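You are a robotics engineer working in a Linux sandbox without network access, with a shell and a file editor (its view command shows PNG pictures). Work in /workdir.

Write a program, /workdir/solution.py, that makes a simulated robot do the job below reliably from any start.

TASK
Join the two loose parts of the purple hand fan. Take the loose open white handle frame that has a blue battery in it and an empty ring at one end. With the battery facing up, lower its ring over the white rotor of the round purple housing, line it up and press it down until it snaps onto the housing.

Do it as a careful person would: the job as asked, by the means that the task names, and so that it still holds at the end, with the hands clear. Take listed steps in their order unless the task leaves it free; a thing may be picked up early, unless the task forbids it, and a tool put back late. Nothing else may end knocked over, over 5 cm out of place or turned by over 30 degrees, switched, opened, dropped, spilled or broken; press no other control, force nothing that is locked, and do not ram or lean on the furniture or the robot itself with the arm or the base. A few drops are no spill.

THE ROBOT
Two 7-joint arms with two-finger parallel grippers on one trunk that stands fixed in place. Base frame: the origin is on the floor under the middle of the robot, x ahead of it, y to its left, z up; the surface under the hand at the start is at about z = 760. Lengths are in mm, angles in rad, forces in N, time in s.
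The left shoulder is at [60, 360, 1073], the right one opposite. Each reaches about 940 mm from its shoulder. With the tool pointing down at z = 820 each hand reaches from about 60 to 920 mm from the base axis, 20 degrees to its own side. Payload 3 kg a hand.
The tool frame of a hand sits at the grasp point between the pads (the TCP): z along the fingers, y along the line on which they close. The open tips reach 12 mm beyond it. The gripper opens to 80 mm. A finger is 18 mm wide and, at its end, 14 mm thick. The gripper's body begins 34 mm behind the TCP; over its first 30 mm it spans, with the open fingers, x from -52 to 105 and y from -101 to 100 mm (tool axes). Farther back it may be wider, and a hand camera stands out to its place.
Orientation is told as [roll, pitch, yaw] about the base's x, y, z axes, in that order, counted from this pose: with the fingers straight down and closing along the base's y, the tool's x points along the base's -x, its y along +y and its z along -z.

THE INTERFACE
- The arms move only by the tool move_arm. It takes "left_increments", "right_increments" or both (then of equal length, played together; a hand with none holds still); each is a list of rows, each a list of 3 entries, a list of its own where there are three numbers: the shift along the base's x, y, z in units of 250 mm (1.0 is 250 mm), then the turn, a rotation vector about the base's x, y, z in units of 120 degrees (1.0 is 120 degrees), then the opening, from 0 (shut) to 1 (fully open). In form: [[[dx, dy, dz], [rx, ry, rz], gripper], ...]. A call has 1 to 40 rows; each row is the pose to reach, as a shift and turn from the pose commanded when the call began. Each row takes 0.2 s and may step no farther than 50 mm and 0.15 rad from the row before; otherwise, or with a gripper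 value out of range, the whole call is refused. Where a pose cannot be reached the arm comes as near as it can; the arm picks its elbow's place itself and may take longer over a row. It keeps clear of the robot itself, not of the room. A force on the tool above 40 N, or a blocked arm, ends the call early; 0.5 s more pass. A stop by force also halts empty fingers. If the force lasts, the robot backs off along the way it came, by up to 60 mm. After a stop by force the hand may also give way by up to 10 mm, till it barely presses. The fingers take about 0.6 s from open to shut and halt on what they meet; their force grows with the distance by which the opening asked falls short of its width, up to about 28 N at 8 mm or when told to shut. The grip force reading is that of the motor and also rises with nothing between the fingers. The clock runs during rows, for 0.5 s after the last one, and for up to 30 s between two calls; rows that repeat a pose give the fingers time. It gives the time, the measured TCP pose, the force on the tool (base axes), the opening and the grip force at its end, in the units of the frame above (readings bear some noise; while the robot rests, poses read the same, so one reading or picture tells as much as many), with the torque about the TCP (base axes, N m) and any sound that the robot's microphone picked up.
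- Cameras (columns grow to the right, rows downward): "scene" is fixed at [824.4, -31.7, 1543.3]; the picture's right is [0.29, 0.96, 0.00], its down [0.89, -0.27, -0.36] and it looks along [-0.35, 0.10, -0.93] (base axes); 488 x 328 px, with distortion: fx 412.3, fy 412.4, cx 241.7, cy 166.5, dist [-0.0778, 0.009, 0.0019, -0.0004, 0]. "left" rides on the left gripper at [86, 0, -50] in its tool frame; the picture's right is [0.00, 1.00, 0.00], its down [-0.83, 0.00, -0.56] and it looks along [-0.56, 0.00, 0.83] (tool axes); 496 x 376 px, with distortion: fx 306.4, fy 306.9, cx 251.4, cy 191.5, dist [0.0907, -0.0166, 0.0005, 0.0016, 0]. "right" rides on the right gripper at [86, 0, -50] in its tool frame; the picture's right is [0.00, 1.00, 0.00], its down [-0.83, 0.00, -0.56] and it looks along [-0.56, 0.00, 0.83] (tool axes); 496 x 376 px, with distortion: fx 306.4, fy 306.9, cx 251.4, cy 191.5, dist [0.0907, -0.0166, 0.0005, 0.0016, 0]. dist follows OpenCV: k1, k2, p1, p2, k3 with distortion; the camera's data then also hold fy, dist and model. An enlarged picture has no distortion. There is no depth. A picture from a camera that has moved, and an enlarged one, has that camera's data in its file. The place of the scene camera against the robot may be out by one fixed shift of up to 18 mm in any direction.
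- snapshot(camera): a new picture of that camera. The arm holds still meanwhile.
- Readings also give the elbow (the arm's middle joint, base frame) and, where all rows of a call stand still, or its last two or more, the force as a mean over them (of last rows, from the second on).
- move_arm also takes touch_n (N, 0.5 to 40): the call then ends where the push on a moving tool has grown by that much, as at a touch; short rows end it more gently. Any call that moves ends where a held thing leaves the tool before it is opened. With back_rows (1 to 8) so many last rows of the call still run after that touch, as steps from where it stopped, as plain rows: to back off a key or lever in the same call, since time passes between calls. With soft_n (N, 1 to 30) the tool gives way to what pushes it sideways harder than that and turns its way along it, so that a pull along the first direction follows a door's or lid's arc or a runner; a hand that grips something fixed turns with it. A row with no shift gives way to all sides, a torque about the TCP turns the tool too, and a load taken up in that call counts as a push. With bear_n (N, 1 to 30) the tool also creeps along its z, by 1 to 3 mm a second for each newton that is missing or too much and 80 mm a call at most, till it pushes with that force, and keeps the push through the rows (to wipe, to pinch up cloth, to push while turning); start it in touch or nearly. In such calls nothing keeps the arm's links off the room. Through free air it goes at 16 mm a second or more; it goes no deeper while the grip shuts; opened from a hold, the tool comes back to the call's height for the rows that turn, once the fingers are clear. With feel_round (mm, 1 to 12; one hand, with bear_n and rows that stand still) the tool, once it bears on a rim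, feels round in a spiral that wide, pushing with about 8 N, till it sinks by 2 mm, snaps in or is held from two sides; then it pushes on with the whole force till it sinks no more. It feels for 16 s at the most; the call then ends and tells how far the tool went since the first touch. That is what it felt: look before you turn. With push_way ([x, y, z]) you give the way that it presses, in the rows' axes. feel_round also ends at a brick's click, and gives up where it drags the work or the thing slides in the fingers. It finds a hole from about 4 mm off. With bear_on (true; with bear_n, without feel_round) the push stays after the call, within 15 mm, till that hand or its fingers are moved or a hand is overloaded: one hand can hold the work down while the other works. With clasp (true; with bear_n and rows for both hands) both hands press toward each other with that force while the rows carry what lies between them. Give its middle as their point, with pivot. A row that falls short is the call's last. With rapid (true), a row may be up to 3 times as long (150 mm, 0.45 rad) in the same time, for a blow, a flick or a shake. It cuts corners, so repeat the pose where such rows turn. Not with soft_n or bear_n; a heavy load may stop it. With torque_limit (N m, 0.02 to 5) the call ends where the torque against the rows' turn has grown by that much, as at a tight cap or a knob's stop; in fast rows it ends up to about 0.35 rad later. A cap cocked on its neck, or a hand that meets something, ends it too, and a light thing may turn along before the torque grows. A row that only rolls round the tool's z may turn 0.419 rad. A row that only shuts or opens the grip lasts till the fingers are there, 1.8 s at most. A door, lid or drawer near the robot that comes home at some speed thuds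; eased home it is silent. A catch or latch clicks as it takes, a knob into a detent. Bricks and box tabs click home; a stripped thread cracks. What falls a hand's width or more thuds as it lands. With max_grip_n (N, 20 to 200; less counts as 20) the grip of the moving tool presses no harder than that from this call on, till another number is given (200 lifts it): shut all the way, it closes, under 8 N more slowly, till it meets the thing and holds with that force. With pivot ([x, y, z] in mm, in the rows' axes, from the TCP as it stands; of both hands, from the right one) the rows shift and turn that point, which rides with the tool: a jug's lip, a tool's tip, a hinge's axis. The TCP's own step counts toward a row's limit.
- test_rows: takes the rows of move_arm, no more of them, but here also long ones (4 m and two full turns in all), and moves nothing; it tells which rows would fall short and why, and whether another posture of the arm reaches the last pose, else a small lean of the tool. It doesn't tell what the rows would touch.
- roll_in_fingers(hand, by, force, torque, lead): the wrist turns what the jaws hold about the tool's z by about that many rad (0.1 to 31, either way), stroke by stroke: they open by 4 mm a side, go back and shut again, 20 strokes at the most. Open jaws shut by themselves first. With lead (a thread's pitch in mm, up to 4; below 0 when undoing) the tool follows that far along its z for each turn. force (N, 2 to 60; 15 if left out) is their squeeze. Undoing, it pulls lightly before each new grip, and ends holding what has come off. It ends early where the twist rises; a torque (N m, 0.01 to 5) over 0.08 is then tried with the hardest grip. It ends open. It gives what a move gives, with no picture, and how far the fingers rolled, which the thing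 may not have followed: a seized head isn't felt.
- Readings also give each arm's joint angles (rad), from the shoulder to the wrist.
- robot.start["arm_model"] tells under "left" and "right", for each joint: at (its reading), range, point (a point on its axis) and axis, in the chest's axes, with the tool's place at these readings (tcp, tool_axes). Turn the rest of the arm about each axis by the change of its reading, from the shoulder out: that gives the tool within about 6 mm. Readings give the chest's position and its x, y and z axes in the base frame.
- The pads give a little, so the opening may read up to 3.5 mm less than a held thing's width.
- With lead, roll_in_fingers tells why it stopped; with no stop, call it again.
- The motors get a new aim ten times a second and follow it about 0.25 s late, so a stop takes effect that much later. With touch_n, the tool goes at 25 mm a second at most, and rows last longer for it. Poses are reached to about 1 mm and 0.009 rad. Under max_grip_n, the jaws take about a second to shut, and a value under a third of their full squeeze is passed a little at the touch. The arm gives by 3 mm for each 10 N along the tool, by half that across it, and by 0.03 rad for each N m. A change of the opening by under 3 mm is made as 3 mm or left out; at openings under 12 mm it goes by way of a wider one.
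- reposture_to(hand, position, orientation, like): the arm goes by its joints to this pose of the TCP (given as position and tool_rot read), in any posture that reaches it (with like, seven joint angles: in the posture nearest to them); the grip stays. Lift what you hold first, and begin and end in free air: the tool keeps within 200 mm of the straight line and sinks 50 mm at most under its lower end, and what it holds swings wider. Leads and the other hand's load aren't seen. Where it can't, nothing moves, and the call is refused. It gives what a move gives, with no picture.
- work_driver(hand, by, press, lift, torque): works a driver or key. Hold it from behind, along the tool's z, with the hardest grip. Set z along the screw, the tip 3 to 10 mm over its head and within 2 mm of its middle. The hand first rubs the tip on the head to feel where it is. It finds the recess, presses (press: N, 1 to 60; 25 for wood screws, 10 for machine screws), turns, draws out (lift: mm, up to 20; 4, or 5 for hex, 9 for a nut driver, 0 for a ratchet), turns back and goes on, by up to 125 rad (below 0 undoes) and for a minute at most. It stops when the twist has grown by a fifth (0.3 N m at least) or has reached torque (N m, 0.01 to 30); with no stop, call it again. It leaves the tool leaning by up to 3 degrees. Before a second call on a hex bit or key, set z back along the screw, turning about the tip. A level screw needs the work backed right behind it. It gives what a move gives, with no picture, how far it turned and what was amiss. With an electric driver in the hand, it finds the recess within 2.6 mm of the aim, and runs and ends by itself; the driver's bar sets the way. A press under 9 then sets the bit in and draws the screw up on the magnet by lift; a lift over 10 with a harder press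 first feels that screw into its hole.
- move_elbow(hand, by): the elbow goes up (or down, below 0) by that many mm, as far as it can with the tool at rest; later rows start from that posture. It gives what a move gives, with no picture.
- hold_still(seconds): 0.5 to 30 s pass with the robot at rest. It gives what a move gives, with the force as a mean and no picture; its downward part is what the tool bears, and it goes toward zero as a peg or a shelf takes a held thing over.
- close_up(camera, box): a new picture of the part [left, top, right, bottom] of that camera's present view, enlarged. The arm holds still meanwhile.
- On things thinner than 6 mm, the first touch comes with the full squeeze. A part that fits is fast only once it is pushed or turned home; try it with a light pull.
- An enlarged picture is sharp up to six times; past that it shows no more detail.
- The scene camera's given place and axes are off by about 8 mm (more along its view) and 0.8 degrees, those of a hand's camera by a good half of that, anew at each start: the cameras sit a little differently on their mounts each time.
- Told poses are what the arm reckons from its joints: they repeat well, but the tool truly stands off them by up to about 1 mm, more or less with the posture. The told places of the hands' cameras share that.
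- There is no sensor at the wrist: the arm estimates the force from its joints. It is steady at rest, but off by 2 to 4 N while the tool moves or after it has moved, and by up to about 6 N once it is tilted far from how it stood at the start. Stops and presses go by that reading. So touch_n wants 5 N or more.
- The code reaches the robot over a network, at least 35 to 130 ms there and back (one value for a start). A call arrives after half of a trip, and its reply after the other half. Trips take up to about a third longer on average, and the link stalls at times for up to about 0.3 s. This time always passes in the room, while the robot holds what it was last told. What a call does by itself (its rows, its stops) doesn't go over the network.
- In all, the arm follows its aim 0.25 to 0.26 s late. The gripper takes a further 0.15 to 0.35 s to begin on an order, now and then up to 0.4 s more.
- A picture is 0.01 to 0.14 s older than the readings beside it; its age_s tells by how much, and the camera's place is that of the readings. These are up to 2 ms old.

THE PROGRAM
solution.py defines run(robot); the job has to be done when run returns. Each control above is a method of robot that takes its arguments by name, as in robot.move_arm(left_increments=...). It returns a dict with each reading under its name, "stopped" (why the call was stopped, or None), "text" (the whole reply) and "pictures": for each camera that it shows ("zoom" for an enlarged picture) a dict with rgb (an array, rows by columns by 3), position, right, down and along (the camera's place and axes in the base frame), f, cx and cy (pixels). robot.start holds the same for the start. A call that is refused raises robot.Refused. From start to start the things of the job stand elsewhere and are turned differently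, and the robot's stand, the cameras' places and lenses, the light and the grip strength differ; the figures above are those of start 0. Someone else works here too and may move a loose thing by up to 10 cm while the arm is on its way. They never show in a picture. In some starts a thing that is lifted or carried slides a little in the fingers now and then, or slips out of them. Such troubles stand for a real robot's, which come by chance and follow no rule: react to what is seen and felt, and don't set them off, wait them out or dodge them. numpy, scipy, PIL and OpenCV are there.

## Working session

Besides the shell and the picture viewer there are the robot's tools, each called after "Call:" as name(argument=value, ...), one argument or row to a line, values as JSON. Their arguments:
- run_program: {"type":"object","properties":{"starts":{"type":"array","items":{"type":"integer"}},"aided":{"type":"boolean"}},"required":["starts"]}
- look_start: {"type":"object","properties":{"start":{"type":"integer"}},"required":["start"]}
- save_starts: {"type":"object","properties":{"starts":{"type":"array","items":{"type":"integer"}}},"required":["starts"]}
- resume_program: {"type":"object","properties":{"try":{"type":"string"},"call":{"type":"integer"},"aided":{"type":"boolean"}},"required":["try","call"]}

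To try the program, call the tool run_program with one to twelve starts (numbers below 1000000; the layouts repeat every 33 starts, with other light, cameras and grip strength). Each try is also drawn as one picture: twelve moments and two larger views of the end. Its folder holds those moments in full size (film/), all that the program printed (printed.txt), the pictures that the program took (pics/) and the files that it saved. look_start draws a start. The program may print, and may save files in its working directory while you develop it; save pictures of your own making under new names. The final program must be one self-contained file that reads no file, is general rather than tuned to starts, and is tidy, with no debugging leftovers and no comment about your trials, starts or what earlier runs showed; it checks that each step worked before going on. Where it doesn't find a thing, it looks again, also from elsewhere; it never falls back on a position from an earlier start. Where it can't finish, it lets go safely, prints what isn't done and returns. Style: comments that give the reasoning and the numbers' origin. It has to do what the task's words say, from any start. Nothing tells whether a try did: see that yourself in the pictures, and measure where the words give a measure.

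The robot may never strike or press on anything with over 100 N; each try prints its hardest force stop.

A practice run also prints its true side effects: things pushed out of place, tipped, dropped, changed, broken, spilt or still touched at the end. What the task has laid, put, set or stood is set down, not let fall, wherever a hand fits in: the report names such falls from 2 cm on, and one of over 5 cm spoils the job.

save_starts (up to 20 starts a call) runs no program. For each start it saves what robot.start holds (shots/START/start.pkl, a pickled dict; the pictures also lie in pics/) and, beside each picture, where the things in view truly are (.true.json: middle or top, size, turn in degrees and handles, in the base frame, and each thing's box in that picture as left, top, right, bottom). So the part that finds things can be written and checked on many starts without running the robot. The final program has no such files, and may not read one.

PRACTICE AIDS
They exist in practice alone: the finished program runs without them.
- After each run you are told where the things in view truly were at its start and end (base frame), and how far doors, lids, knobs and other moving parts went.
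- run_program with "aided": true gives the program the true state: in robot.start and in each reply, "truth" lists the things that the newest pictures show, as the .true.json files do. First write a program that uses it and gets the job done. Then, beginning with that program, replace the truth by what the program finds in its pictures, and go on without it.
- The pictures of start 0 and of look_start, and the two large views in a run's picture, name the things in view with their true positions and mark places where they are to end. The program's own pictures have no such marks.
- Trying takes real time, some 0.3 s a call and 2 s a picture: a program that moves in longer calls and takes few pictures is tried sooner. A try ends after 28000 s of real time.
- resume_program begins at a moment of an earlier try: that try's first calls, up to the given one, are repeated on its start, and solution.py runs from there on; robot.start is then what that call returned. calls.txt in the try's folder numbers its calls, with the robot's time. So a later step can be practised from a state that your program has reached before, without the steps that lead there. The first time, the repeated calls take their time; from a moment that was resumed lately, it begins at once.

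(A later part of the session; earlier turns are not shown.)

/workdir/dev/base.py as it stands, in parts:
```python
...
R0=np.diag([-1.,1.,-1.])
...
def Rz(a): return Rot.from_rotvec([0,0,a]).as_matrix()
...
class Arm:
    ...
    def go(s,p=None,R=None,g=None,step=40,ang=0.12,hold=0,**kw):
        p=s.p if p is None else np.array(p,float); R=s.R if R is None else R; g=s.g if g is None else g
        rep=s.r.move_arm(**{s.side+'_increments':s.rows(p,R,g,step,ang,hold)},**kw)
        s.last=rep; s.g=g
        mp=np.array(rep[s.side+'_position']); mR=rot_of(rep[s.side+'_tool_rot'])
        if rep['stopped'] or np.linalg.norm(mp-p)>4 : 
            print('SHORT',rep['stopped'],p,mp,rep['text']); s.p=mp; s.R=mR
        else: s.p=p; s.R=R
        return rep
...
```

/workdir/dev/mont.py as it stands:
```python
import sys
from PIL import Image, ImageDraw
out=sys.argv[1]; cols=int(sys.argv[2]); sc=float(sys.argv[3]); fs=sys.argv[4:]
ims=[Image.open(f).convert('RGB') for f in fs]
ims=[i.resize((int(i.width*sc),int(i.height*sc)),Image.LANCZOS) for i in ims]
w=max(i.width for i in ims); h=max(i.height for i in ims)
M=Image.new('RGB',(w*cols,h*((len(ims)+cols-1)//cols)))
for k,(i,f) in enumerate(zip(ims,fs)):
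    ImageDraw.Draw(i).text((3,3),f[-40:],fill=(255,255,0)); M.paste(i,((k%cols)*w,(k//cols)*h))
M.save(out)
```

Call:
run_program(
  starts=[0],
  aided=true,
)

```text
start 0: the program ran to its end; ended at 41 s after 47 calls; force stops 0; side effects: housing was pushed out of place; frame is still touched; picture: runs/006_start0/film.png
truly, at the start (base frame, mm): motor housing middle [682.0, -66.0, 773.0], turned 59.0 degrees; square hanging loop middle [593.0, -262.0, 761.0], turned 159.0 degrees; fan rotor middle [682.0, -66.0, 793.0], turned to 0.0 degrees (shut 0.0, open 360.0); cooling plate middle [682.0, -111.0, 762.0], turned -7.0 degrees; screw tray middle [709.0, -396.0, 773.0], turned -131.0 degrees; motor lead middle [721.0, -80.0, 775.0]; screw tray middle [634.0, -443.0, 773.0], turned -129.0 degrees; round hanging loop middle [800.0, -147.0, 769.0], turned -115.0 degrees; motor plug middle [743.0, -74.0, 763.0], turned 47.0 degrees; fan button middle [755.0, -44.0, 768.0], slid to -0.0 (shut 0.0, open 1.0); handle frame middle [879.0, -185.0, 781.0], turned -115.0 degrees; rear shell middle [879.0, -185.0, 793.0], turned -115.0 degrees; handle frame middle [757.0, -22.0, 771.0], turned -135.0 degrees; battery cell middle [733.0, 3.0, 772.0], turned -135.0 degrees; fan rotor middle [924.0, -206.0, 796.0], turned to -0.0 degrees (shut 0.0, open 360.0); hand fan middle [927.0, -207.0, 776.0], turned -115.0 degrees
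truly, at the end (base frame, mm): motor housing middle [683.0, -65.0, 774.0], turned 58.0 degrees; handle frame middle [728.0, -92.0, 781.0], turned 59.0 degrees; motor lead middle [718.0, -79.0, 769.0]; fan button middle [724.0, -70.0, 780.0], slid to -0.0 (shut 0.0, open 1.0); motor plug middle [742.0, -73.0, 764.0], turned 35.0 degrees; battery cell middle [757.0, -110.0, 778.0], turned 59.0 degrees; fan rotor middle [684.0, -66.0, 794.0], turned to 0.1 degrees (shut 0.0, open 360.0); cooling plate middle [682.0, -110.0, 762.0], turned -6.0 degrees; round hanging loop middle [800.0, -147.0, 766.0], turned -117.0 degrees; handle frame middle [874.0, -184.0, 797.0], turned -117.0 degrees; rear shell middle [872.0, -183.0, 810.0], turned -117.0 degrees; square hanging loop middle [593.0, -262.0, 761.0], turned 159.0 degrees; screw tray middle [709.0, -396.0, 773.0], turned -131.0 degrees; rear shell middle [1021.0, -21.0, 784.0], turned 69.0 degrees; screw tray middle [634.0, -443.0, 773.0], turned -129.0 degrees
truly, parts that move: fan rotor turns from 0 (shut) to 360 (open) degrees: 0 at the start, 0 to 0 on the way, 0 at the end; fan button slides from 0 (shut) to 1 (open) mm: -0 at the start, -0 to -0 on the way, -0 at the end; fan rotor turns from 0 (shut) to 360 (open) degrees: -0 at the start, -0 to -0 on the way, -0 at the end; fan rotor turns from 0 (shut) to 360 (open) degrees: 0 at the start, 0 to 0.1 on the way, 0.1 at the end; long carton flap turns from 0 (shut) to 180 (open) degrees: 215.6 at the start, 215.6 to 215.6 on the way, 215.6 at the end; outer carton flap turns from 0 (shut) to 180 (open) degrees: 213.6 at the start, 213.6 to 213.6 on the way, 213.6 at the end
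4.2] M [-0.04, 0.21, -0.07] gap 33.2 27.8 None [] []
    motor housing [682.0, -65.0, 773.0] 58.0 0 [760.0, 786.0]
    handle frame [727.0, -91.0, 782.0] 59.0 3 [766.0, 797.0]
SHORT None [730.00136884 -94.84213219 780.        ] [730.8 -94.2 783.9] time: 40.0
left_position: [449.4, 399.9, 1050.5]
left_tool_rot: [0.0, 0.0, 0.0]
left_ft_force: [1.4, 0.6, -0.1]
left_mean force: [1.3, 0.62, -0.1]
left_moment: [-0.09, 0.08, 0.08]
left_finger_gap: 79.9
left_grasp_force: 0.2
left_joint angles: [0.087, -0.463, -0.182, 2.59, -0.094, 1.011, -0.024]
left_elbow: [-7.0, 381.1, 1392.0]
right_position: [730.8, -94.2, 783.9]
right_tool_rot: [0.007, 0.001, -0.539]
right_ft_force: [-2.1, 2.0, 20.2]
right_mean force: [-2.27, 2.17, 20.24]
right_moment: [0.03, 0.29, -0.08]
right_finger_gap: 33.2
right_grasp_force: 27.1
right_joint angles: [0.464, 0.92, -0.112, 1.428, 0.133, 0.796, 0.843]
right_elbow: [333.1, -233.2, 1199.0]
right joints allow a turn about the tool's z of: [1.396, -5.061]
chest position: [-0.5, 0.1, 1072.8]
chest axes: [[1.0, 0.0, 0.0005], [0.0, 1.0, -0.0001], [-0.0005, 0.0001, 1.0]]
40.0 [730.8, -94.2, 783.9] [0.007, 0.001, -0.539] F [-2.1, 2.0, 20.2] M [0.03, 0.29, -0.08] gap 33.2 27.1 None [] []
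    motor housing [683.0, -65.0, 774.0] 58.0 2 [760.0, 787.0]
    handle frame [727.0, -92.0, 781.0] 59.0 5 [763.0, 798.0]
SHORT None [730.00136884 -94.84213219 779.        ] [731.2 -94.3 783.5] time: 41.2
left_position: [449.1, 399.9, 1050.6]
left_tool_rot: [0.0, 0.0, 0.0]
left_ft_force: [1.2, 0.6, 0.0]
left_mean force: [1.26, 0.61, -0.09]
left_moment: [-0.09, 0.06, 0.08]
left_finger_gap: 79.9
left_grasp_force: 0.1
left_joint angles: [0.087, -0.463, -0.182, 2.59, -0.094, 1.011, -0.024]
left_elbow: [-7.0, 381.1, 1392.0]
right_position: [731.2, -94.3, 783.5]
right_tool_rot: [0.008, -0.004, -0.541]
right_ft_force: [-4.6, 0.6, 28.1]
right_mean force: [-4.72, 0.67, 28.04]
right_moment: [-0.08, 0.26, -0.11]
right_finger_gap: 33.2
right_grasp_force: 27.9
right_joint angles: [0.466, 0.922, -0.113, 1.428, 0.131, 0.791, 0.846]
right_elbow: [333.1, -233.2, 1199.0]
right joints allow a turn about the tool's z of: [1.396, -5.061]
chest position: [-0.9, 0.2, 1073.0]
chest axes: [[1.0, 0.0, 0.0008], [0.0, 1.0, -0.0001], [-0.0008, 0.0001, 1.0]]
41.2 [731.2, -94.3, 783.5] [0.008, -0.004, -0.541] F [-4.6, 0.6, 28.1] M [-0.08, 0.26, -0.11] gap 33.2 27.9 None [] []
    motor housing [683.0, -65.0, 774.0] 58.0 2 [760.0, 788.0]
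    handle frame [728.0, -92.0, 781.0] 59.0 5 [763.0, 799.0]
```

```bash
cd /workdir; grep -E "^[0-9]|^    |^SHORT" runs/006_start0/printed.txt; f=(runs/006_start0/pics/*right.png); echo ${#f[@]}; python3 dev/mont.py dev/m.png 3 1.2 ${f[@]:1:7} ${f[15]} ${f[22]}
```

```text
8.9 [753.6, -18.5, 773.8] [0.002, 0.002, 2.356] F [-1.5, 1.7, -1.2] M [-0.2, -0.07, 0.08] gap 54.0 0.0 None [] []
11.1 [753.6, -18.6, 773.8] [0.002, 0.003, 2.356] F [-1.2, 1.5, -0.9] M [-0.19, -0.03, 0.09] gap 33.2 28.1 None [] []
12.7 [753.9, -19.0, 834.9] [0.002, 0.003, 2.354] F [-1.4, 1.6, -1.1] M [-0.3, -0.11, -0.01] gap 33.2 27.7 None [] []
    motor housing [682.0, -66.0, 773.0] 59.0 0 [760.0, 786.0]
    handle frame [757.0, -22.0, 832.0] -135.0 0 [821.0, 842.0]
18.5 [729.8, -95.1, 834.8] [0.002, 0.002, -0.539] F [-0.9, 0.5, -0.9] M [-0.22, 0.0, 0.01] gap 33.2 27.8 None [] []
    motor housing [682.0, -66.0, 773.0] 59.0 0 [760.0, 786.0]
    handle frame [726.0, -93.0, 832.0] 59.0 3 [816.0, 847.0]
20.1 [730.1, -95.2, 805.1] [0.004, 0.002, -0.539] F [0.0, 1.7, 0.8] M [-0.4, 0.06, -0.05] gap 33.2 27.9 None [] []
    motor housing [682.0, -66.0, 773.0] 59.0 0 [760.0, 786.0]
    handle frame [726.0, -93.0, 802.0] 59.0 3 [786.0, 817.0]
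21.6 [730.0, -95.5, 795.2] [0.004, 0.002, -0.539] F [0.6, 1.0, 1.1] M [-0.18, 0.12, -0.07] gap 33.2 27.8 None [] []
    motor housing [682.0, -66.0, 773.0] 59.0 0 [760.0, 786.0]
    handle frame [726.0, -93.0, 792.0] 59.0 3 [777.0, 807.0]
22.8 [730.2, -95.1, 794.3] [0.004, 0.002, -0.539] F [1.0, 1.0, 1.0] M [-0.22, 0.18, -0.03] gap 33.2 28.0 None [] []
    motor housing [682.0, -66.0, 773.0] 59.0 0 [760.0, 786.0]
    handle frame [726.0, -93.0, 791.0] 59.0 3 [775.0, 806.0]
24.0 [730.3, -95.2, 793.1] [0.004, 0.002, -0.539] F [0.9, 0.5, 1.4] M [-0.17, 0.17, -0.08] gap 33.2 28.3 None [] []
    motor housing [682.0, -66.0, 773.0] 59.0 0 [760.0, 786.0]
    handle frame [726.0, -93.0, 790.0] 59.0 3 [774.0, 805.0]
25.2 [730.2, -95.1, 792.1] [0.002, 0.002, -0.539] F [1.1, 0.3, 1.0] M [-0.12, 0.18, -0.08] gap 33.2 28.0 None [] []
    motor housing [682.0, -66.0, 773.0] 59.0 0 [760.0, 786.0]
    handle frame [726.0, -93.0, 789.0] 59.0 3 [773.0, 804.0]
26.4 [730.3, -95.4, 790.8] [0.002, 0.002, -0.539] F [0.9, 0.8, 0.6] M [-0.17, 0.16, -0.16] gap 33.2 28.1 None [] []
    motor housing [682.0, -65.0, 773.0] 59.0 0 [760.0, 786.0]
    handle frame [726.0, -93.0, 787.0] 59.0 3 [772.0, 803.0]
27.7 [730.3, -95.4, 790.8] [0.002, 0.002, -0.539] F [0.9, 0.7, 0.5] M [-0.16, 0.15, -0.15] gap 33.2 28.2 None [] []
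    motor housing [682.0, -65.0, 773.0] 59.0 0 [760.0, 786.0]
    handle frame [726.0, -93.0, 787.0] 59.0 3 [772.0, 803.0]
28.9 [730.1, -94.6, 789.3] [0.002, 0.002, -0.539] F [0.0, 0.4, 0.5] M [-0.11, 0.02, -0.04] gap 33.2 28.3 None [] []
    motor housing [682.0, -65.0, 773.0] 59.0 0 [760.0, 786.0]
    handle frame [726.0, -92.0, 786.0] 59.0 3 [770.0, 801.0]
30.1 [730.1, -94.7, 788.0] [0.002, 0.002, -0.539] F [-0.1, 0.5, 0.3] M [-0.1, 0.05, -0.07] gap 33.2 28.0 None [] []
    motor housing [682.0, -65.0, 773.0] 59.0 0 [760.0, 786.0]
    handle frame [726.0, -92.0, 785.0] 59.0 3 [769.0, 800.0]
31.3 [730.0, -94.6, 787.6] [0.002, -0.002, -0.539] F [0.2, 0.6, 1.6] M [-0.13, 0.01, -0.06] gap 33.2 28.3 None [] []
    motor housing [682.0, -65.0, 773.0] 59.0 0 [760.0, 786.0]
    handle frame [726.0, -92.0, 784.0] 59.0 3 [769.0, 799.0]
32.6 [730.0, -94.6, 787.3] [0.002, -0.003, -0.539] F [-0.2, 0.7, 2.6] M [-0.15, -0.06, -0.07] gap 33.2 27.9 None [] []
    motor housing [682.0, -65.0, 773.0] 59.0 1 [760.0, 787.0]
    handle frame [726.0, -92.0, 784.0] 59.0 3 [769.0, 799.0]
33.8 [730.3, -94.2, 786.9] [0.0, -0.009, -0.541] F [-1.3, 0.5, 5.1] M [-0.27, -0.19, -0.13] gap 33.2 28.3 None [] []
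    motor housing [682.0, -65.0, 774.0] 59.0 1 [760.0, 787.0]
    handle frame [727.0, -92.0, 783.0] 59.0 3 [769.0, 798.0]
35.0 [730.3, -94.3, 786.7] [0.0, -0.009, -0.539] F [0.9, 1.3, 6.1] M [-0.22, -0.17, -0.03] gap 33.2 28.0 None [] []
    motor housing [682.0, -65.0, 773.0] 58.0 1 [760.0, 787.0]
    handle frame [727.0, -92.0, 783.0] 59.0 3 [769.0, 798.0]
36.3 [730.0, -94.4, 786.7] [0.001, -0.007, -0.539] F [0.0, 1.2, 6.0] M [-0.24, -0.13, -0.04] gap 33.2 27.8 None [] []
    motor housing [682.0, -65.0, 773.0] 59.0 1 [760.0, 787.0]
    handle frame [726.0, -92.0, 783.0] 59.0 3 [769.0, 798.0]
SHORT None [730.00136884 -94.84213219 782.        ] [730.4 -94.2 786.6] time: 37.5
37.5 [730.4, -94.2, 786.6] [0.002, -0.005, -0.541] F [-2.0, 1.2, 7.8] M [-0.19, -0.12, -0.08] gap 33.2 27.4 None [] []
    motor housing [682.0, -65.0, 773.0] 58.0 1 [760.0, 787.0]
    handle frame [727.0, -92.0, 783.0] 59.0 3 [768.0, 798.0]
SHORT None [730.00136884 -94.84213219 781.        ] [730.3 -93.9 784.9] time: 38.8
38.8 [730.3, -93.9, 784.9] [0.003, 0.001, -0.539] F [-3.4, 1.8, 14.2] M [-0.04, 0.21, -0.07] gap 33.2 27.8 None [] []
    motor housing [682.0, -65.0, 773.0] 58.0 0 [760.0, 786.0]
    handle frame [727.0, -91.0, 782.0] 59.0 3 [766.0, 797.0]
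SHORT None [730.00136884 -94.84213219 780.        ] [730.8 -94.2 783.9] time: 40.0
40.0 [730.8, -94.2, 783.9] [0.007, 0.001, -0.539] F [-2.1, 2.0, 20.2] M [0.03, 0.29, -0.08] gap 33.2 27.1 None [] []
    motor housing [683.0, -65.0, 774.0] 58.0 2 [760.0, 787.0]
    handle frame [727.0, -92.0, 781.0] 59.0 5 [763.0, 798.0]
SHORT None [730.00136884 -94.84213219 779.        ] [731.2 -94.3 783.5] time: 41.2
41.2 [731.2, -94.3, 783.5] [0.008, -0.004, -0.541] F [-4.6, 0.6, 28.1] M [-0.08, 0.26, -0.11] gap 33.2 27.9 None [] []
    motor housing [683.0, -65.0, 774.0] 58.0 2 [760.0, 788.0]
    handle frame [728.0, -92.0, 781.0] 59.0 5 [763.0, 799.0]
24
```

View /workdir/dev/m.png

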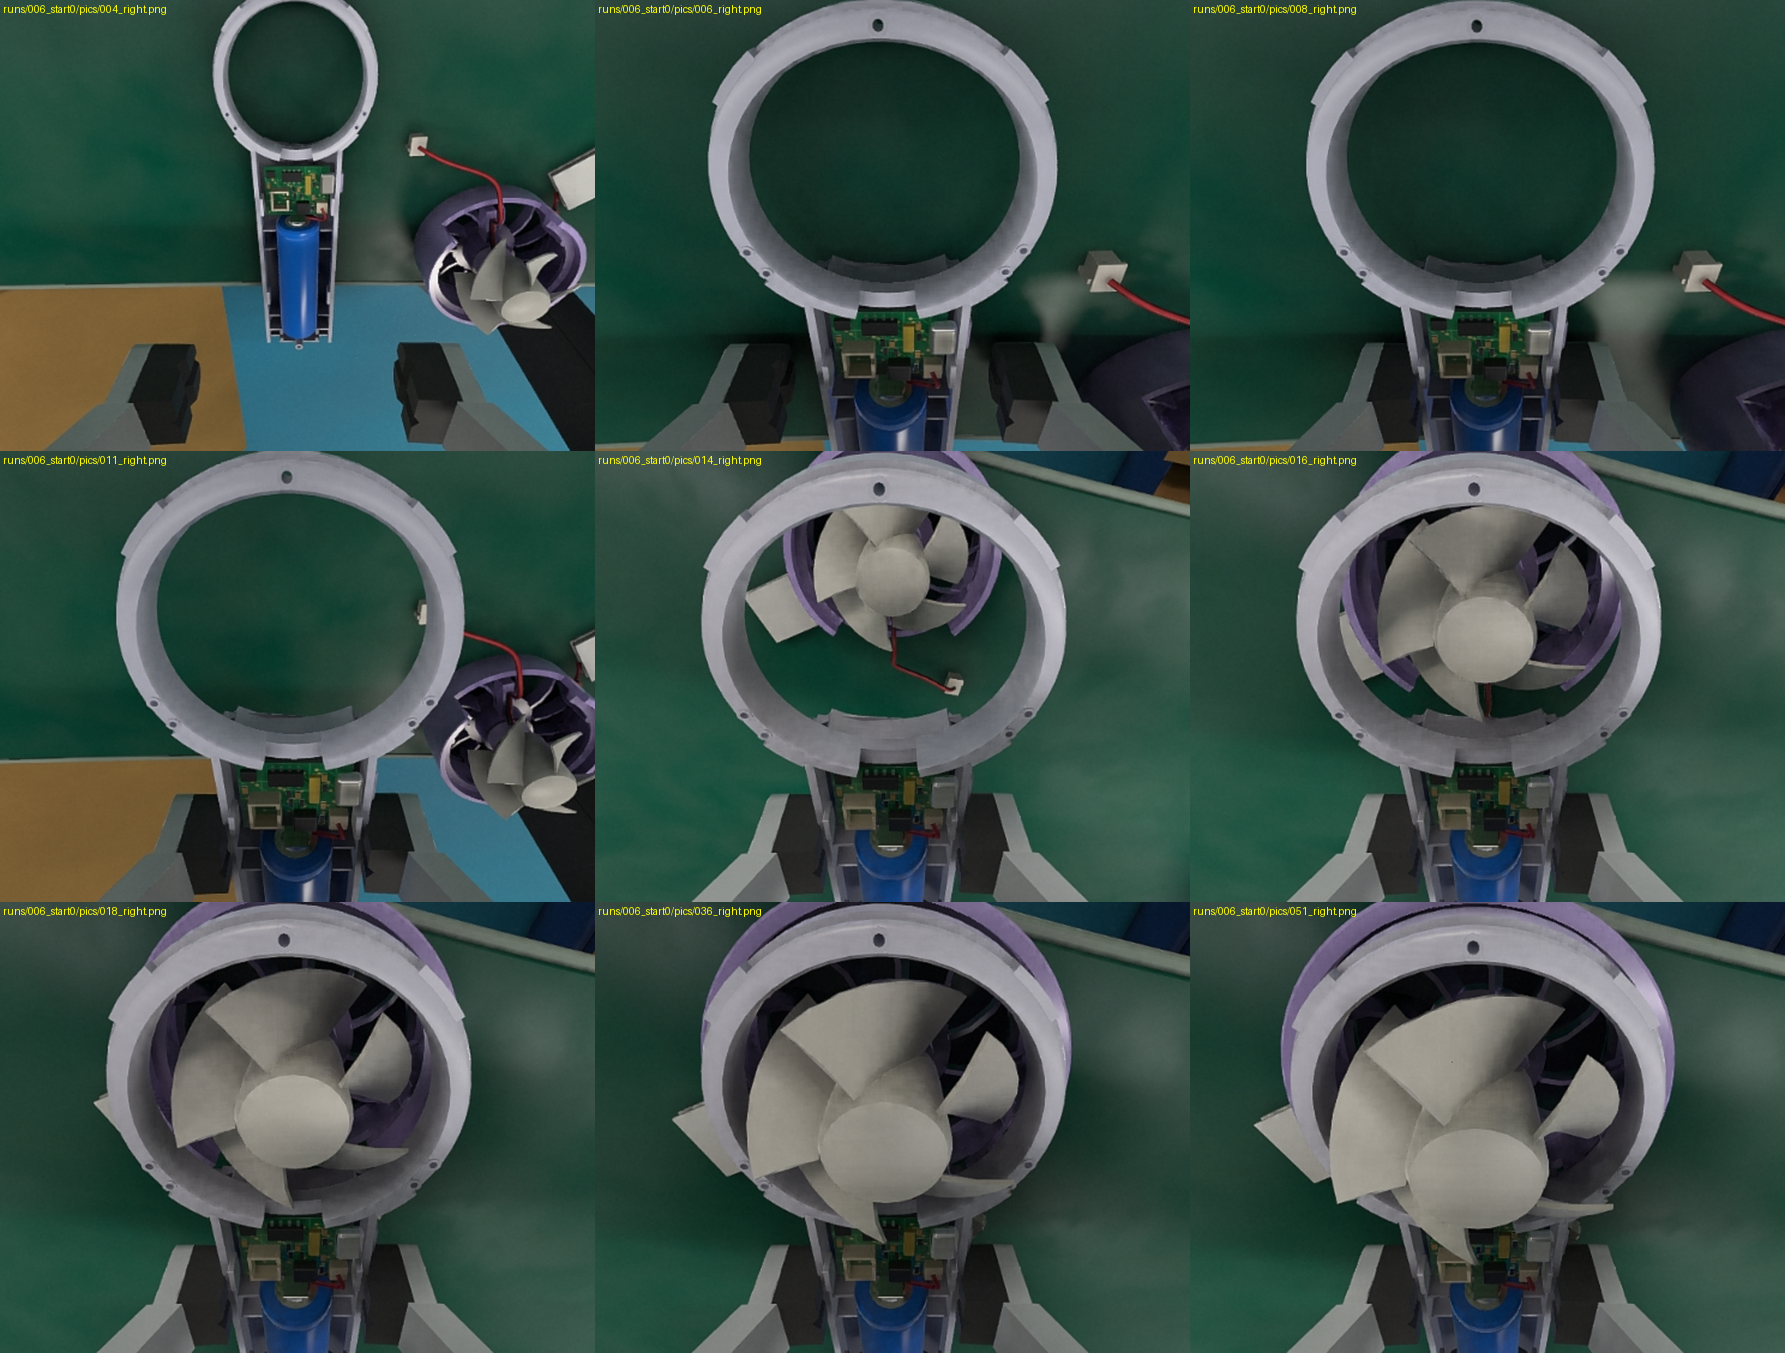

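View /workdir/runs/006_start0/film.png

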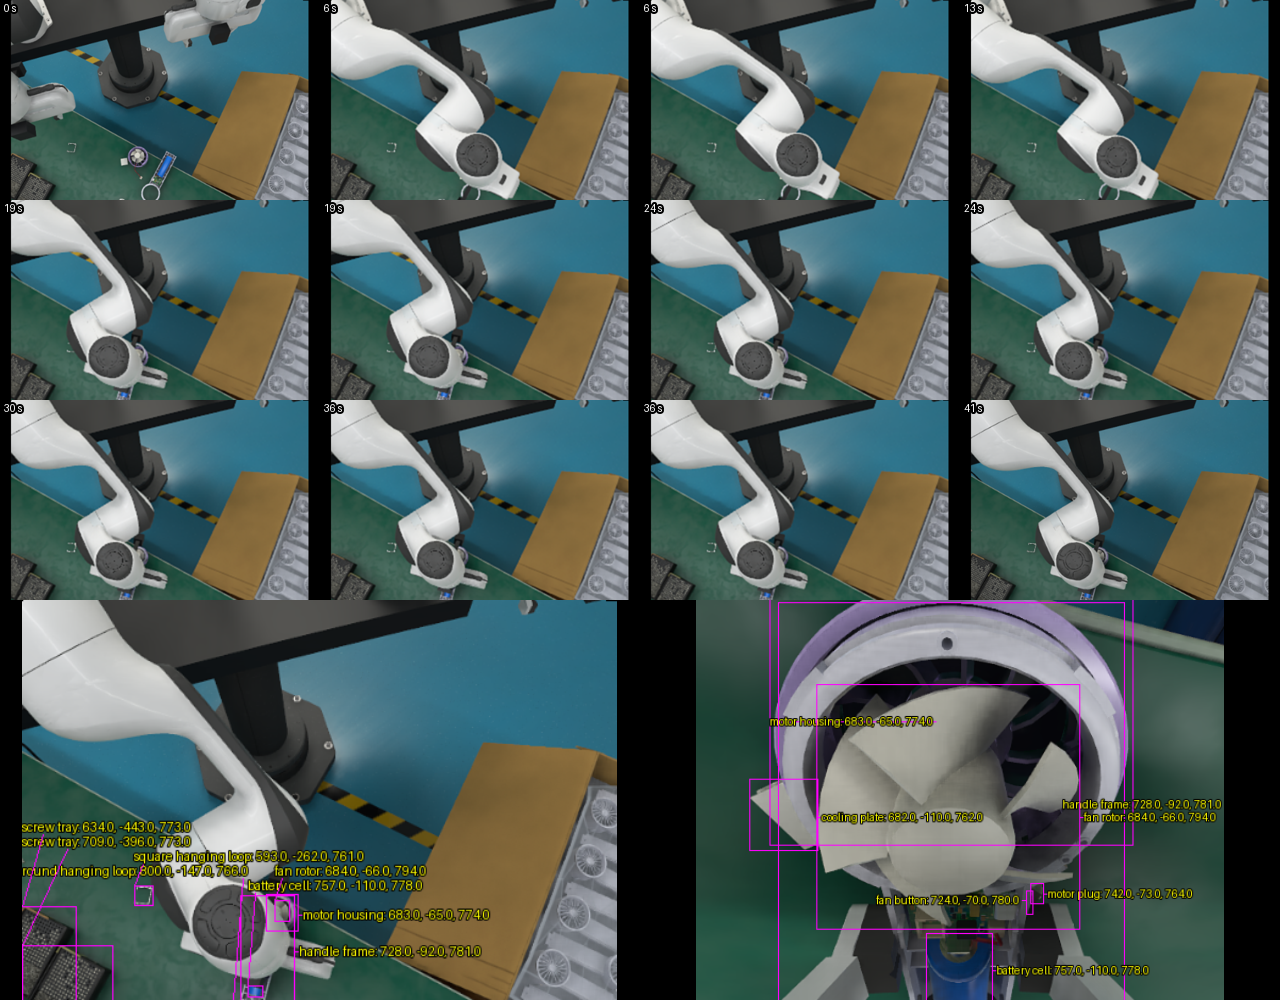

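```bash
cd /workdir; grep -n -A22 "^SHORT None.*78[12]\." runs/006_start0/printed.txt | grep -v "left_" | head -40; cat > dev/maps.py <<'E'
import json,pickle,numpy as np,cv2
def proj(p,P):
    A=np.array([p['right'],p['down'],p['along']]); q=(P-p['position'])@A.T
    x=q[...,0]/q[...,2]; y=q[...,1]/q[...,2]; k1,k2,p1,p2,k3=p['dist']; r2=x*x+y*y; s=1+k1*r2+k2*r2*r2
    return p['cx']+p['f']*(x*s+2*p1*x*y+p2*(r2+2*x*x)), p['cy']+p['fy']*(y*s+p1*(r2+2*y*y)+2*p2*x*y)
ims=[]
for s in range(33):
    d=pickle.load(open(f'shots/{s}/start.pkl','rb'))
    h=[t for t in json.load(open(f'shots/{s}/pics/000_scene.true.json'))['things'] if t['name']=='motor housing'][0]
    c=np.array(h['centre'][:2]); 
    gy,gx=np.meshgrid(np.arange(200,-200,-1.),np.arange(200,-200,-1.))
    P=np.stack([gx+c[0],gy+c[1],770+0*gx],-1)
    u,v=proj(d['pictures']['scene'],P)
    im=cv2.remap(d['pictures']['scene']['rgb'][...,::-1].copy(),u.astype('f4'),v.astype('f4'),cv2.INTER_CUBIC)
    a=np.radians(h['yaw']-90); U=np.array([np.cos(a),np.sin(a)]); V=np.array([-U[1],U[0]])
    pts=np.array([U*x+V*y for x,y in[(20,17),(131,17),(131,-17),(20,-17)]])
    cv2.polylines(im,[np.round(200-pts[:,::-1]).astype(np.int32)],True,(0,0,255),1)
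    g=c+56*U
    cv2.putText(im,f"{s} R{np.hypot(*(g-[60,-360])):.0f} L{np.hypot(*(g-[60,360])):.0f}",(5,20),0,.7,(0,255,255),2)
    ims.append(cv2.resize(im,(320,320),interpolation=cv2.INTER_AREA))
ims+= [ims[0]*0]*3
cv2.imwrite('dev/m.png',np.vstack([np.hstack(ims[i*6:i*6+6]) for i in range(6)]))
E
python3 dev/maps.py
```

```text
51:SHORT None [730.00136884 -94.84213219 782.        ] [730.4 -94.2 786.6] time: 37.5
61-right_position: [730.4, -94.2, 786.6]
62-right_tool_rot: [0.002, -0.005, -0.541]
63-right_ft_force: [-2.0, 1.2, 7.8]
64-right_mean force: [-2.24, 1.07, 8.0]
65-right_moment: [-0.19, -0.12, -0.08]
66-right_finger_gap: 33.2
67-right_grasp_force: 27.4
68-right_joint angles: [0.473, 0.915, -0.119, 1.433, 0.126, 0.798, 0.852]
69-right_elbow: [332.0, -232.1, 1200.9]
70-right joints allow a turn about the tool's z of: [1.396, -4.887]
71-chest position: [-0.2, 0.0, 1072.8]
72-chest axes: [[1.0, 0.0, 0.0002], [0.0, 1.0, 0.0], [-0.0002, 0.0, 1.0]]
73-37.5 [730.4, -94.2, 786.6] [0.002, -0.005, -0.541] F [-2.0, 1.2, 7.8] M [-0.19, -0.12, -0.08] gap 33.2 27.4 None [] []
--
76:SHORT None [730.00136884 -94.84213219 781.        ] [730.3 -93.9 784.9] time: 38.8
86-right_position: [730.3, -93.9, 784.9]
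87-right_tool_rot: [0.003, 0.001, -0.539]
88-right_ft_force: [-3.4, 1.8, 14.2]
89-right_mean force: [-3.51, 1.5, 14.0]
90-right_moment: [-0.04, 0.21, -0.07]
91-right_finger_gap: 33.2
92-right_grasp_force: 27.8
93-right_joint angles: [0.468, 0.918, -0.113, 1.429, 0.131, 0.801, 0.846]
94-right_elbow: [333.0, -233.1, 1200.1]
95-right joints allow a turn about the tool's z of: [1.396, -5.061]
96-chest position: [-0.4, 0.1, 1072.8]
97-chest axes: [[1.0, 0.0, 0.0004], [0.0, 1.0, -0.0001], [-0.0004, 0.0001, 1.0]]
98-38.8 [730.3, -93.9, 784.9] [0.003, 0.001, -0.539] F [-3.4, 1.8, 14.2] M [-0.04, 0.21, -0.07] gap 33.2 27.8 None [] []
```

View /workdir/dev/m.png

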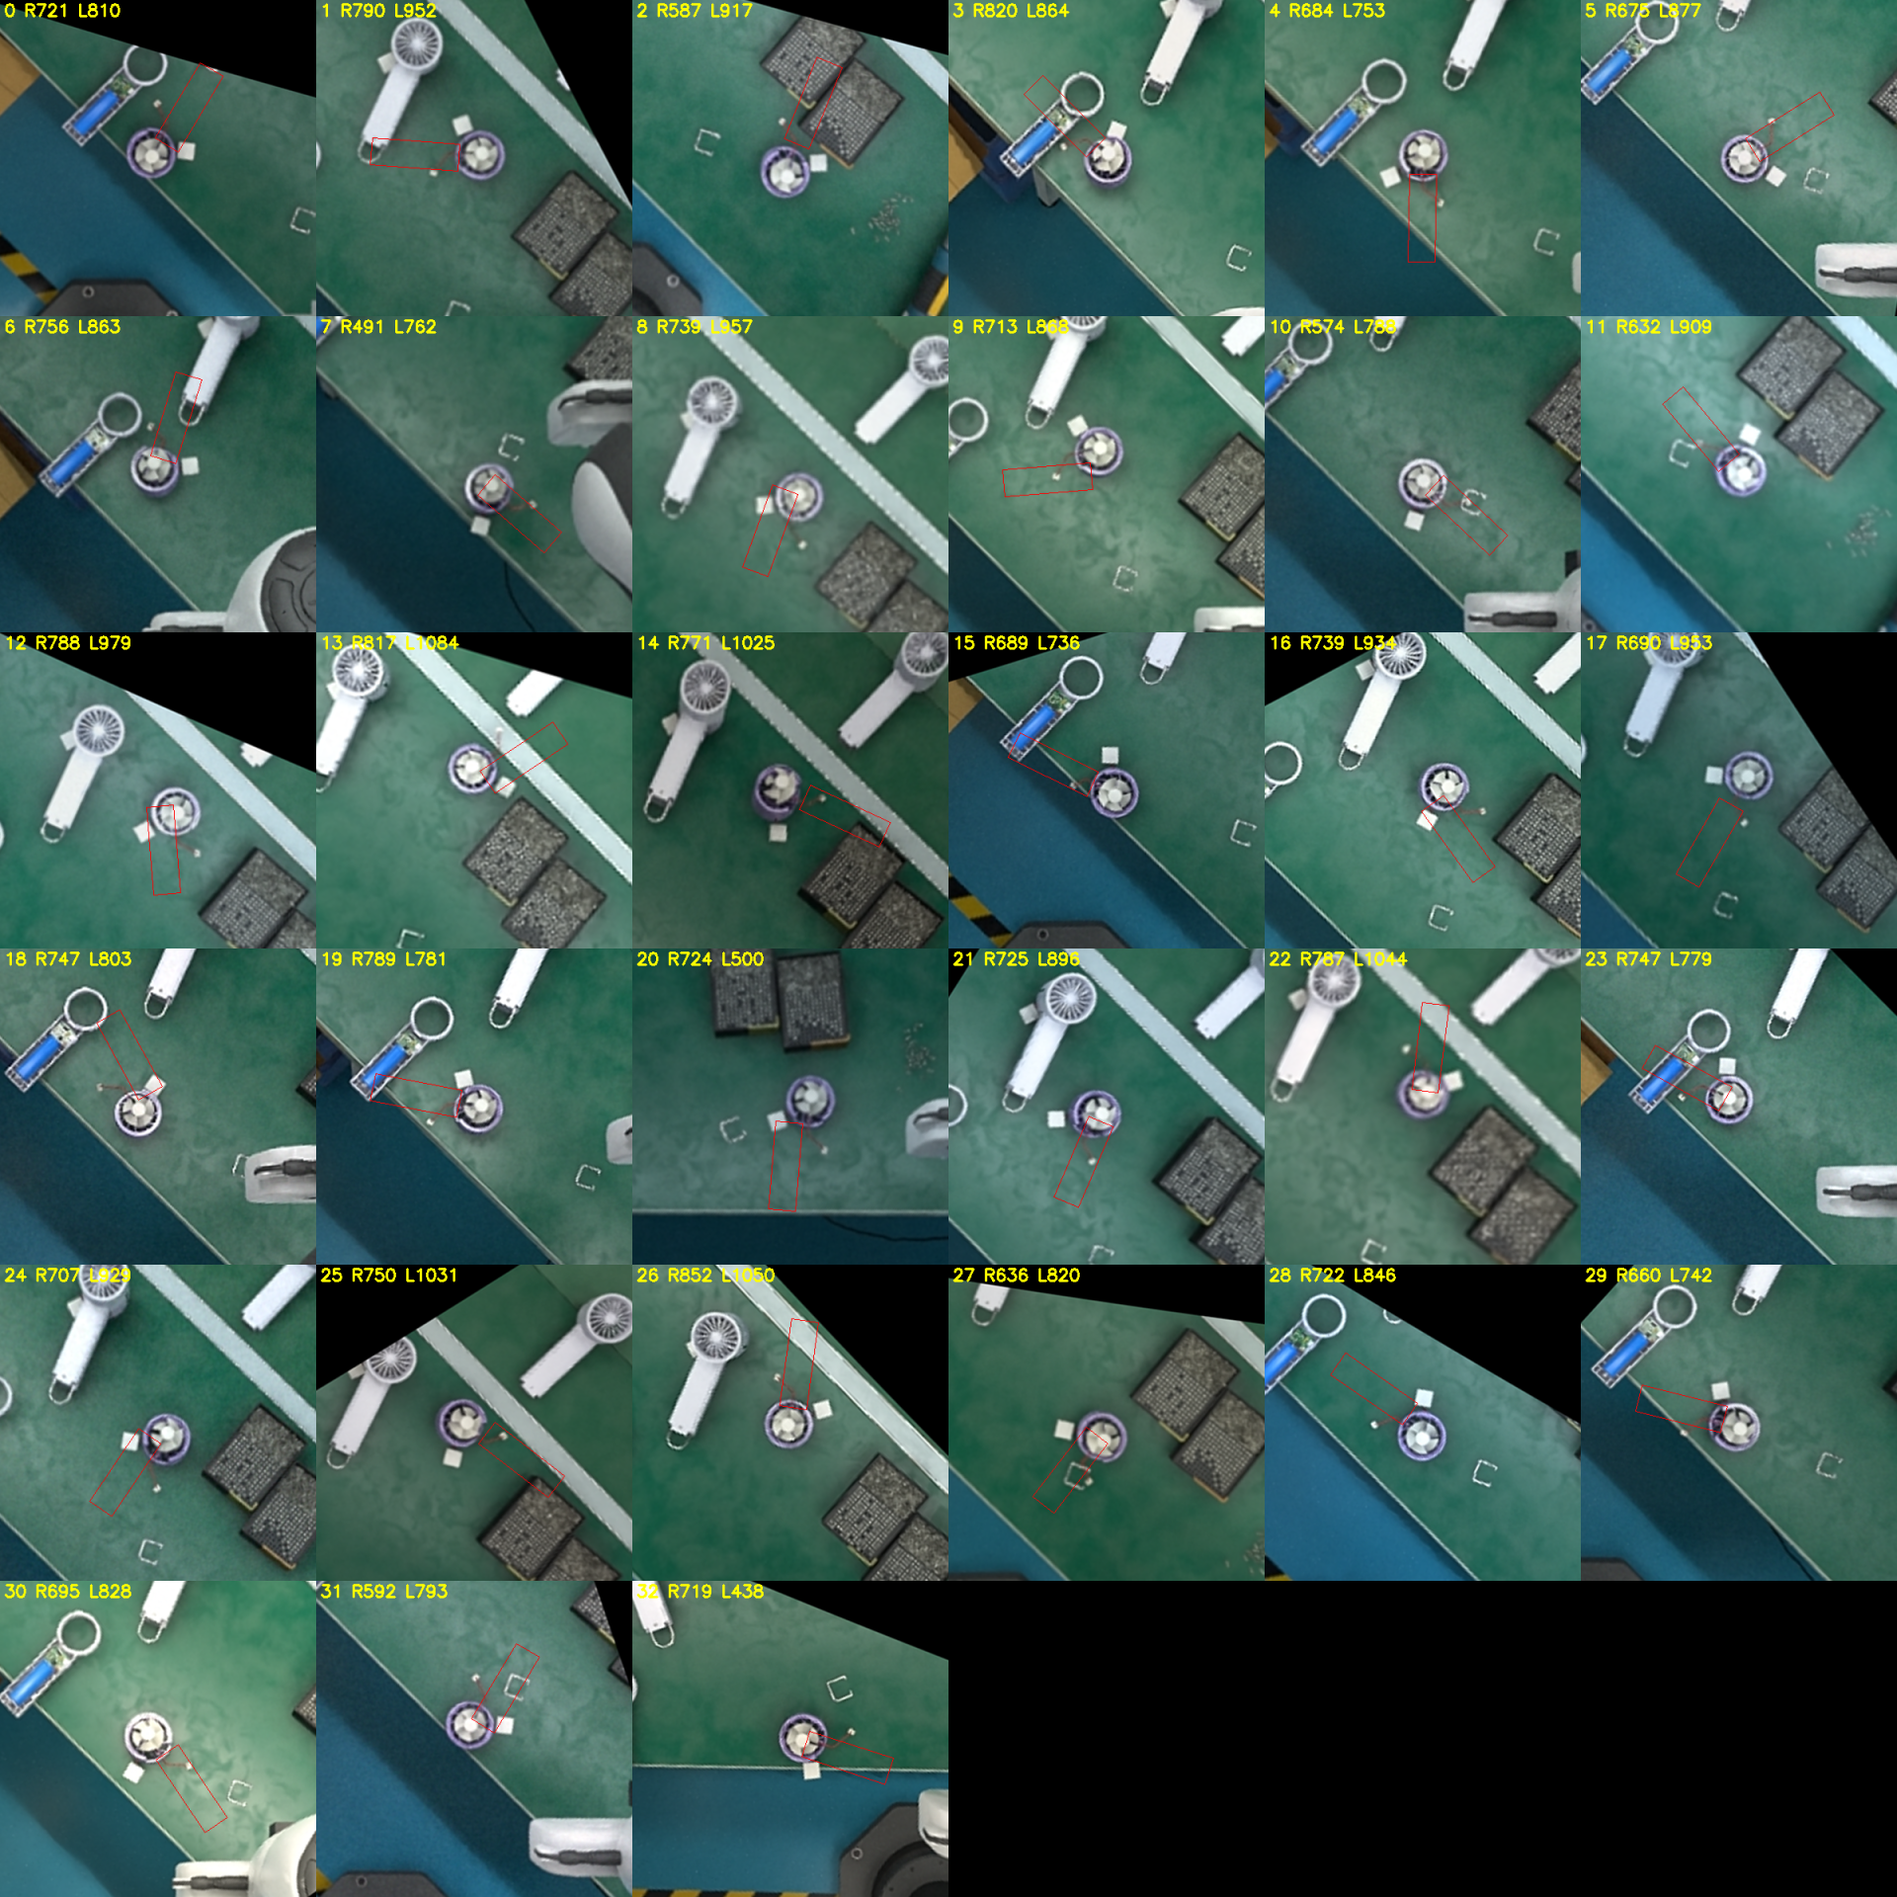

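```bash
cd /workdir; sed -i "s/print('SHORT',rep\['stopped'\],p,mp,rep\['text'\]); s.p=mp; s.R=mR/print('SHORT',rep['stopped'],p,mp); s.p,s.R=(mp,mR) if rep['stopped'] or 'out of reach' in rep['text'] else (p,R)/" dev/base.py; cat >> dev/base.py <<'E'
def tr(rep,names=('motor housing','handle frame'),near=None):
    for t in rep.get('truth') or []:
        if t['name'] in names and t['centre'][0]<860: print('      ',t['name'],t['centre'],t['yaw'],t['tilt'],t['foot_top_z'])
def st(rep,s='right'):
    print(rep['time'],rep[s+'_position'],rep[s+'_tool_rot'],'F',rep[s+'_ft_force'],'M',rep[s+'_moment'],'gap',rep[s+'_finger_gap'],rep[s+'_grasp_force'],rep['stopped'],[k for k in rep if not k.startswith(('left_','right_','chest','time','stopped','text','pictures','truth'))], [l for l in rep['text'].split('\n') if not l.startswith(('left_','right_','chest','time','right joints','left joints'))])
E
cat dev/base.py > solution.py; cat >> solution.py <<'E'
def run(robot):
    a=Arm(robot,'right'); l=Arm(robot,'left')
    l.go([450,400,1050])
    ring=np.array([793.4,-58.4,760]); U=56
    psi=np.radians(135); u=np.array([np.cos(psi),np.sin(psi),0])
    G=ring+U*u
    a.go(G+[0,0,90],Rz(psi)@R0,g=0.68)
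    st(a.go(G+[0,0,13.5],step=10,hold=1))
    st(a.go(g=0,hold=5))
    robot.snapshot(camera='right')
    st(a.go(G+[0,0,75],step=15))
    psi=np.radians(95); u=np.array([np.cos(psi),np.sin(psi),0])
    H=np.array([752,-226,760.]); G=H+U*u
    st(a.go(G+[0,0,75],Rz(psi)@R0,hold=1))
    tr(robot.snapshot(camera='right'))
    st(a.go(G+[0,0,45],step=8,hold=1))
    st(a.go(G+[0,0,34],step=4,hold=1))
    tr(robot.snapshot(camera='right'))
    for z in np.arange(33,14,-1.):
        st(a.go(G+[0,0,z],hold=2))
        if z%2: tr(robot.snapshot(camera='right'))
    st(a.go(G+[0,0,45],step=4,hold=2))
    tr(robot.snapshot(camera='right'))
E
```

```text
(no output)
```

Call:
run_program(
  starts=[9],
  aided=true,
)

```text
start 9: the program ran to its end; ended at 45 s after 42 calls; force stops 0; side effects: frame is still touched; picture: runs/007_start9/film.png
truly, at the start (base frame, mm): motor housing middle [752.0, -226.0, 773.0], turned -175.0 degrees; small screw middle [479.0, -450.0, 761.0], turned 16.0 degrees; screw tray middle [634.0, -443.0, 773.0], turned -129.0 degrees; battery cell middle [733.0, 3.0, 772.0], turned -135.0 degrees; small screw middle [486.0, -473.0, 761.0], turned 36.0 degrees; small screw middle [494.0, -477.0, 761.0], turned -109.0 degrees; small screw middle [490.0, -479.0, 761.0], turned -123.0 degrees; small screw middle [495.0, -487.0, 761.0], turned 71.0 degrees; small screw middle [517.0, -492.0, 761.0], turned -94.0 degrees; small screw middle [509.0, -493.0, 761.0], turned -67.0 degrees; small screw middle [488.0, -488.0, 761.0], turned 50.0 degrees; small screw middle [502.0, -494.0, 761.0], turned 142.0 degrees; small screw middle [482.0, -486.0, 761.0], turned -118.0 degrees; small screw middle [470.0, -480.0,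 761.0], turned -159.0 degrees; small screw middle [491.0, -494.0, 761.0], turned -23.0 degrees; small screw middle [503.0, -499.0, 761.0], turned -6.0 degrees
truly, at the end (base frame, mm): motor housing middle [751.0, -227.0, 773.0], turned -179.0 degrees; handle frame middle [748.0, -175.0, 803.0], turned -175.0 degrees; fan button middle [732.0, -190.0, 802.0], slid to -0.0 (shut 0.0, open 1.0); battery cell middle [745.0, -140.0, 800.0], turned -175.0 degrees; motor lead middle [742.0, -190.0, 770.0]; motor plug middle [723.0, -174.0, 764.0], turned 164.0 degrees; fan rotor middle [751.0, -227.0, 793.0], turned to 0.0 degrees (shut 0.0, open 360.0); round hanging loop middle [800.0, -147.0, 769.0], turned -115.0 degrees; cooling plate middle [789.0, -202.0, 762.0], turned 123.0 degrees; handle screw middle [813.0, -154.0, 782.0], turned -115.0 degrees; handle frame middle [879.0, -185.0, 781.0], turned -115.0 degrees; rear shell middle [879.0, -185.0, 793.0], turned -115.0 degrees; cooling plate middle [913.0, -170.0, 762.0], turned -153.0 degrees; fan rotor middle [924.0, -206.0, 796.0], turned to -0.0 degrees (shut 0.0, open 360.0); square hanging loop middle [593.0, -262.0, 761.0], turned 159.0 degrees; hand fan middle [927.0, -207.0, 776.0], turned -115.0 degrees
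truly, parts that move: fan button slides from 0 (shut) to 1 (open) mm: -0 at the start, -0 to -0 on the way, -0 at the end; fan rotor turns from 0 (shut) to 360 (open) degrees: 0 at the start, 0 to 0.2 on the way, 0.2 at the end; fan rotor turns from 0 (shut) to 360 (open) degrees: -0 at the start, -0 to -0 on the way, -0 at the end; long carton flap turns from 0 (shut) to 180 (open) degrees: 215.6 at the start, 215.6 to 215.6 on the way, 215.6 at the end; fan rotor turns from 0 (shut) to 360 (open) degrees: 0.2 at the start, 0.2 to 0.2 on the way, 0.2 at the end; fan rotor turns from 0 (shut) to 360 (open) degrees: 0.2 at the start, 0.2 to 0.2 on the way, 0.2 at the end; fan rotor turns from 0 (shut) to 360 (open) degrees: 0.2 at the start, 0.2 to 0.2 on the way, 0.2 at the end; fan rotor turns from 0 (shut) to 360 (open) degrees: 0.2 at the start, 0.2 to 0.2 on the way, 0.2 at the end
747.8 -170.3  785.6]
34.9 [747.8, -170.3, 785.6] [-0.002, 0.01, 1.658] F [-0.9, -2.2, 7.3] M [0.0, -0.15, -0.12] gap 33.2 26.0 None ["right joints allow a turn about the tool's z of"] []
       motor housing [752.0, -226.0, 773.0] -178.0 0 [760.0, 786.0]
       handle frame [748.0, -175.0, 783.0] -175.0 2 [770.0, 796.0]
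SHORT None [ 747.11927841 -170.21309691  780.        ] [ 747.6 -170.2  784.9]
36.2 [747.6, -170.2, 784.9] [-0.002, 0.012, 1.658] F [-1.3, -2.6, 8.5] M [-0.18, -0.08, -0.23] gap 33.2 25.7 None ["right joints allow a turn about the tool's z of"] []
SHORT None [ 747.11927841 -170.21309691  779.        ] [ 747.7 -170.4  784. ]
37.4 [747.7, -170.4, 784.0] [-0.002, 0.01, 1.66] F [-1.0, -1.0, 10.2] M [-0.21, -0.25, -0.07] gap 33.2 26.2 None ["right joints allow a turn about the tool's z of"] []
       motor housing [752.0, -226.0, 773.0] -177.0 0 [760.0, 786.0]
       handle frame [748.0, -175.0, 781.0] -175.0 4 [765.0, 797.0]
SHORT None [ 747.11927841 -170.21309691  778.        ] [ 747.9 -170.2  783.9]
38.7 [747.9, -170.2, 783.9] [0.0, 0.01, 1.656] F [-3.4, -0.9, 12.1] M [-0.18, 0.02, -0.21] gap 33.2 25.8 None ["right joints allow a turn about the tool's z of"] []
SHORT None [ 747.11927841 -170.21309691  777.        ] [ 747.8 -170.1  783.7]
39.9 [747.8, -170.1, 783.7] [-0.003, 0.01, 1.66] F [-2.2, -1.1, 13.1] M [-0.13, -0.07, -0.11] gap 33.2 25.9 None ["right joints allow a turn about the tool's z of"] []
       motor housing [752.0, -226.0, 773.0] -177.0 1 [760.0, 787.0]
       handle frame [748.0, -174.0, 781.0] -175.0 4 [764.0, 798.0]
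SHORT None [ 747.11927841 -170.21309691  776.        ] [ 747.7 -169.4  782.3]
41.2 [747.7, -169.4, 782.3] [-0.002, 0.009, 1.66] F [-3.3, 0.3, 12.2] M [-0.11, -0.23, -0.13] gap 33.4 25.8 None ["right joints allow a turn about the tool's z of"] []
SHORT None [ 747.11927841 -170.21309691  775.        ] [ 748.  -169.4  782.3]
42.3 [748.0, -169.4, 782.3] [-0.002, 0.007, 1.66] F [-4.0, -1.2, 14.6] M [-0.08, -0.19, -0.13] gap 33.4 26.0 None ["right joints allow a turn about the tool's z of"] []
       motor housing [753.0, -225.0, 774.0] -177.0 3 [760.0, 789.0]
       handle frame [748.0, -173.0, 780.0] -175.0 7 [760.0, 801.0]
45.0 [747.4, -170.3, 805.2] [0.0, 0.002, 1.66] F [2.5, -0.4, -1.6] M [-0.1, 0.17, -0.09] gap 33.4 25.6 None ["right joints allow a turn about the tool's z of"] []
       motor housing [751.0, -227.0, 773.0] -179.0 0 [760.0, 786.0]
       handle frame [748.0, -175.0, 803.0] -175.0 7 [783.0, 823.0]
```

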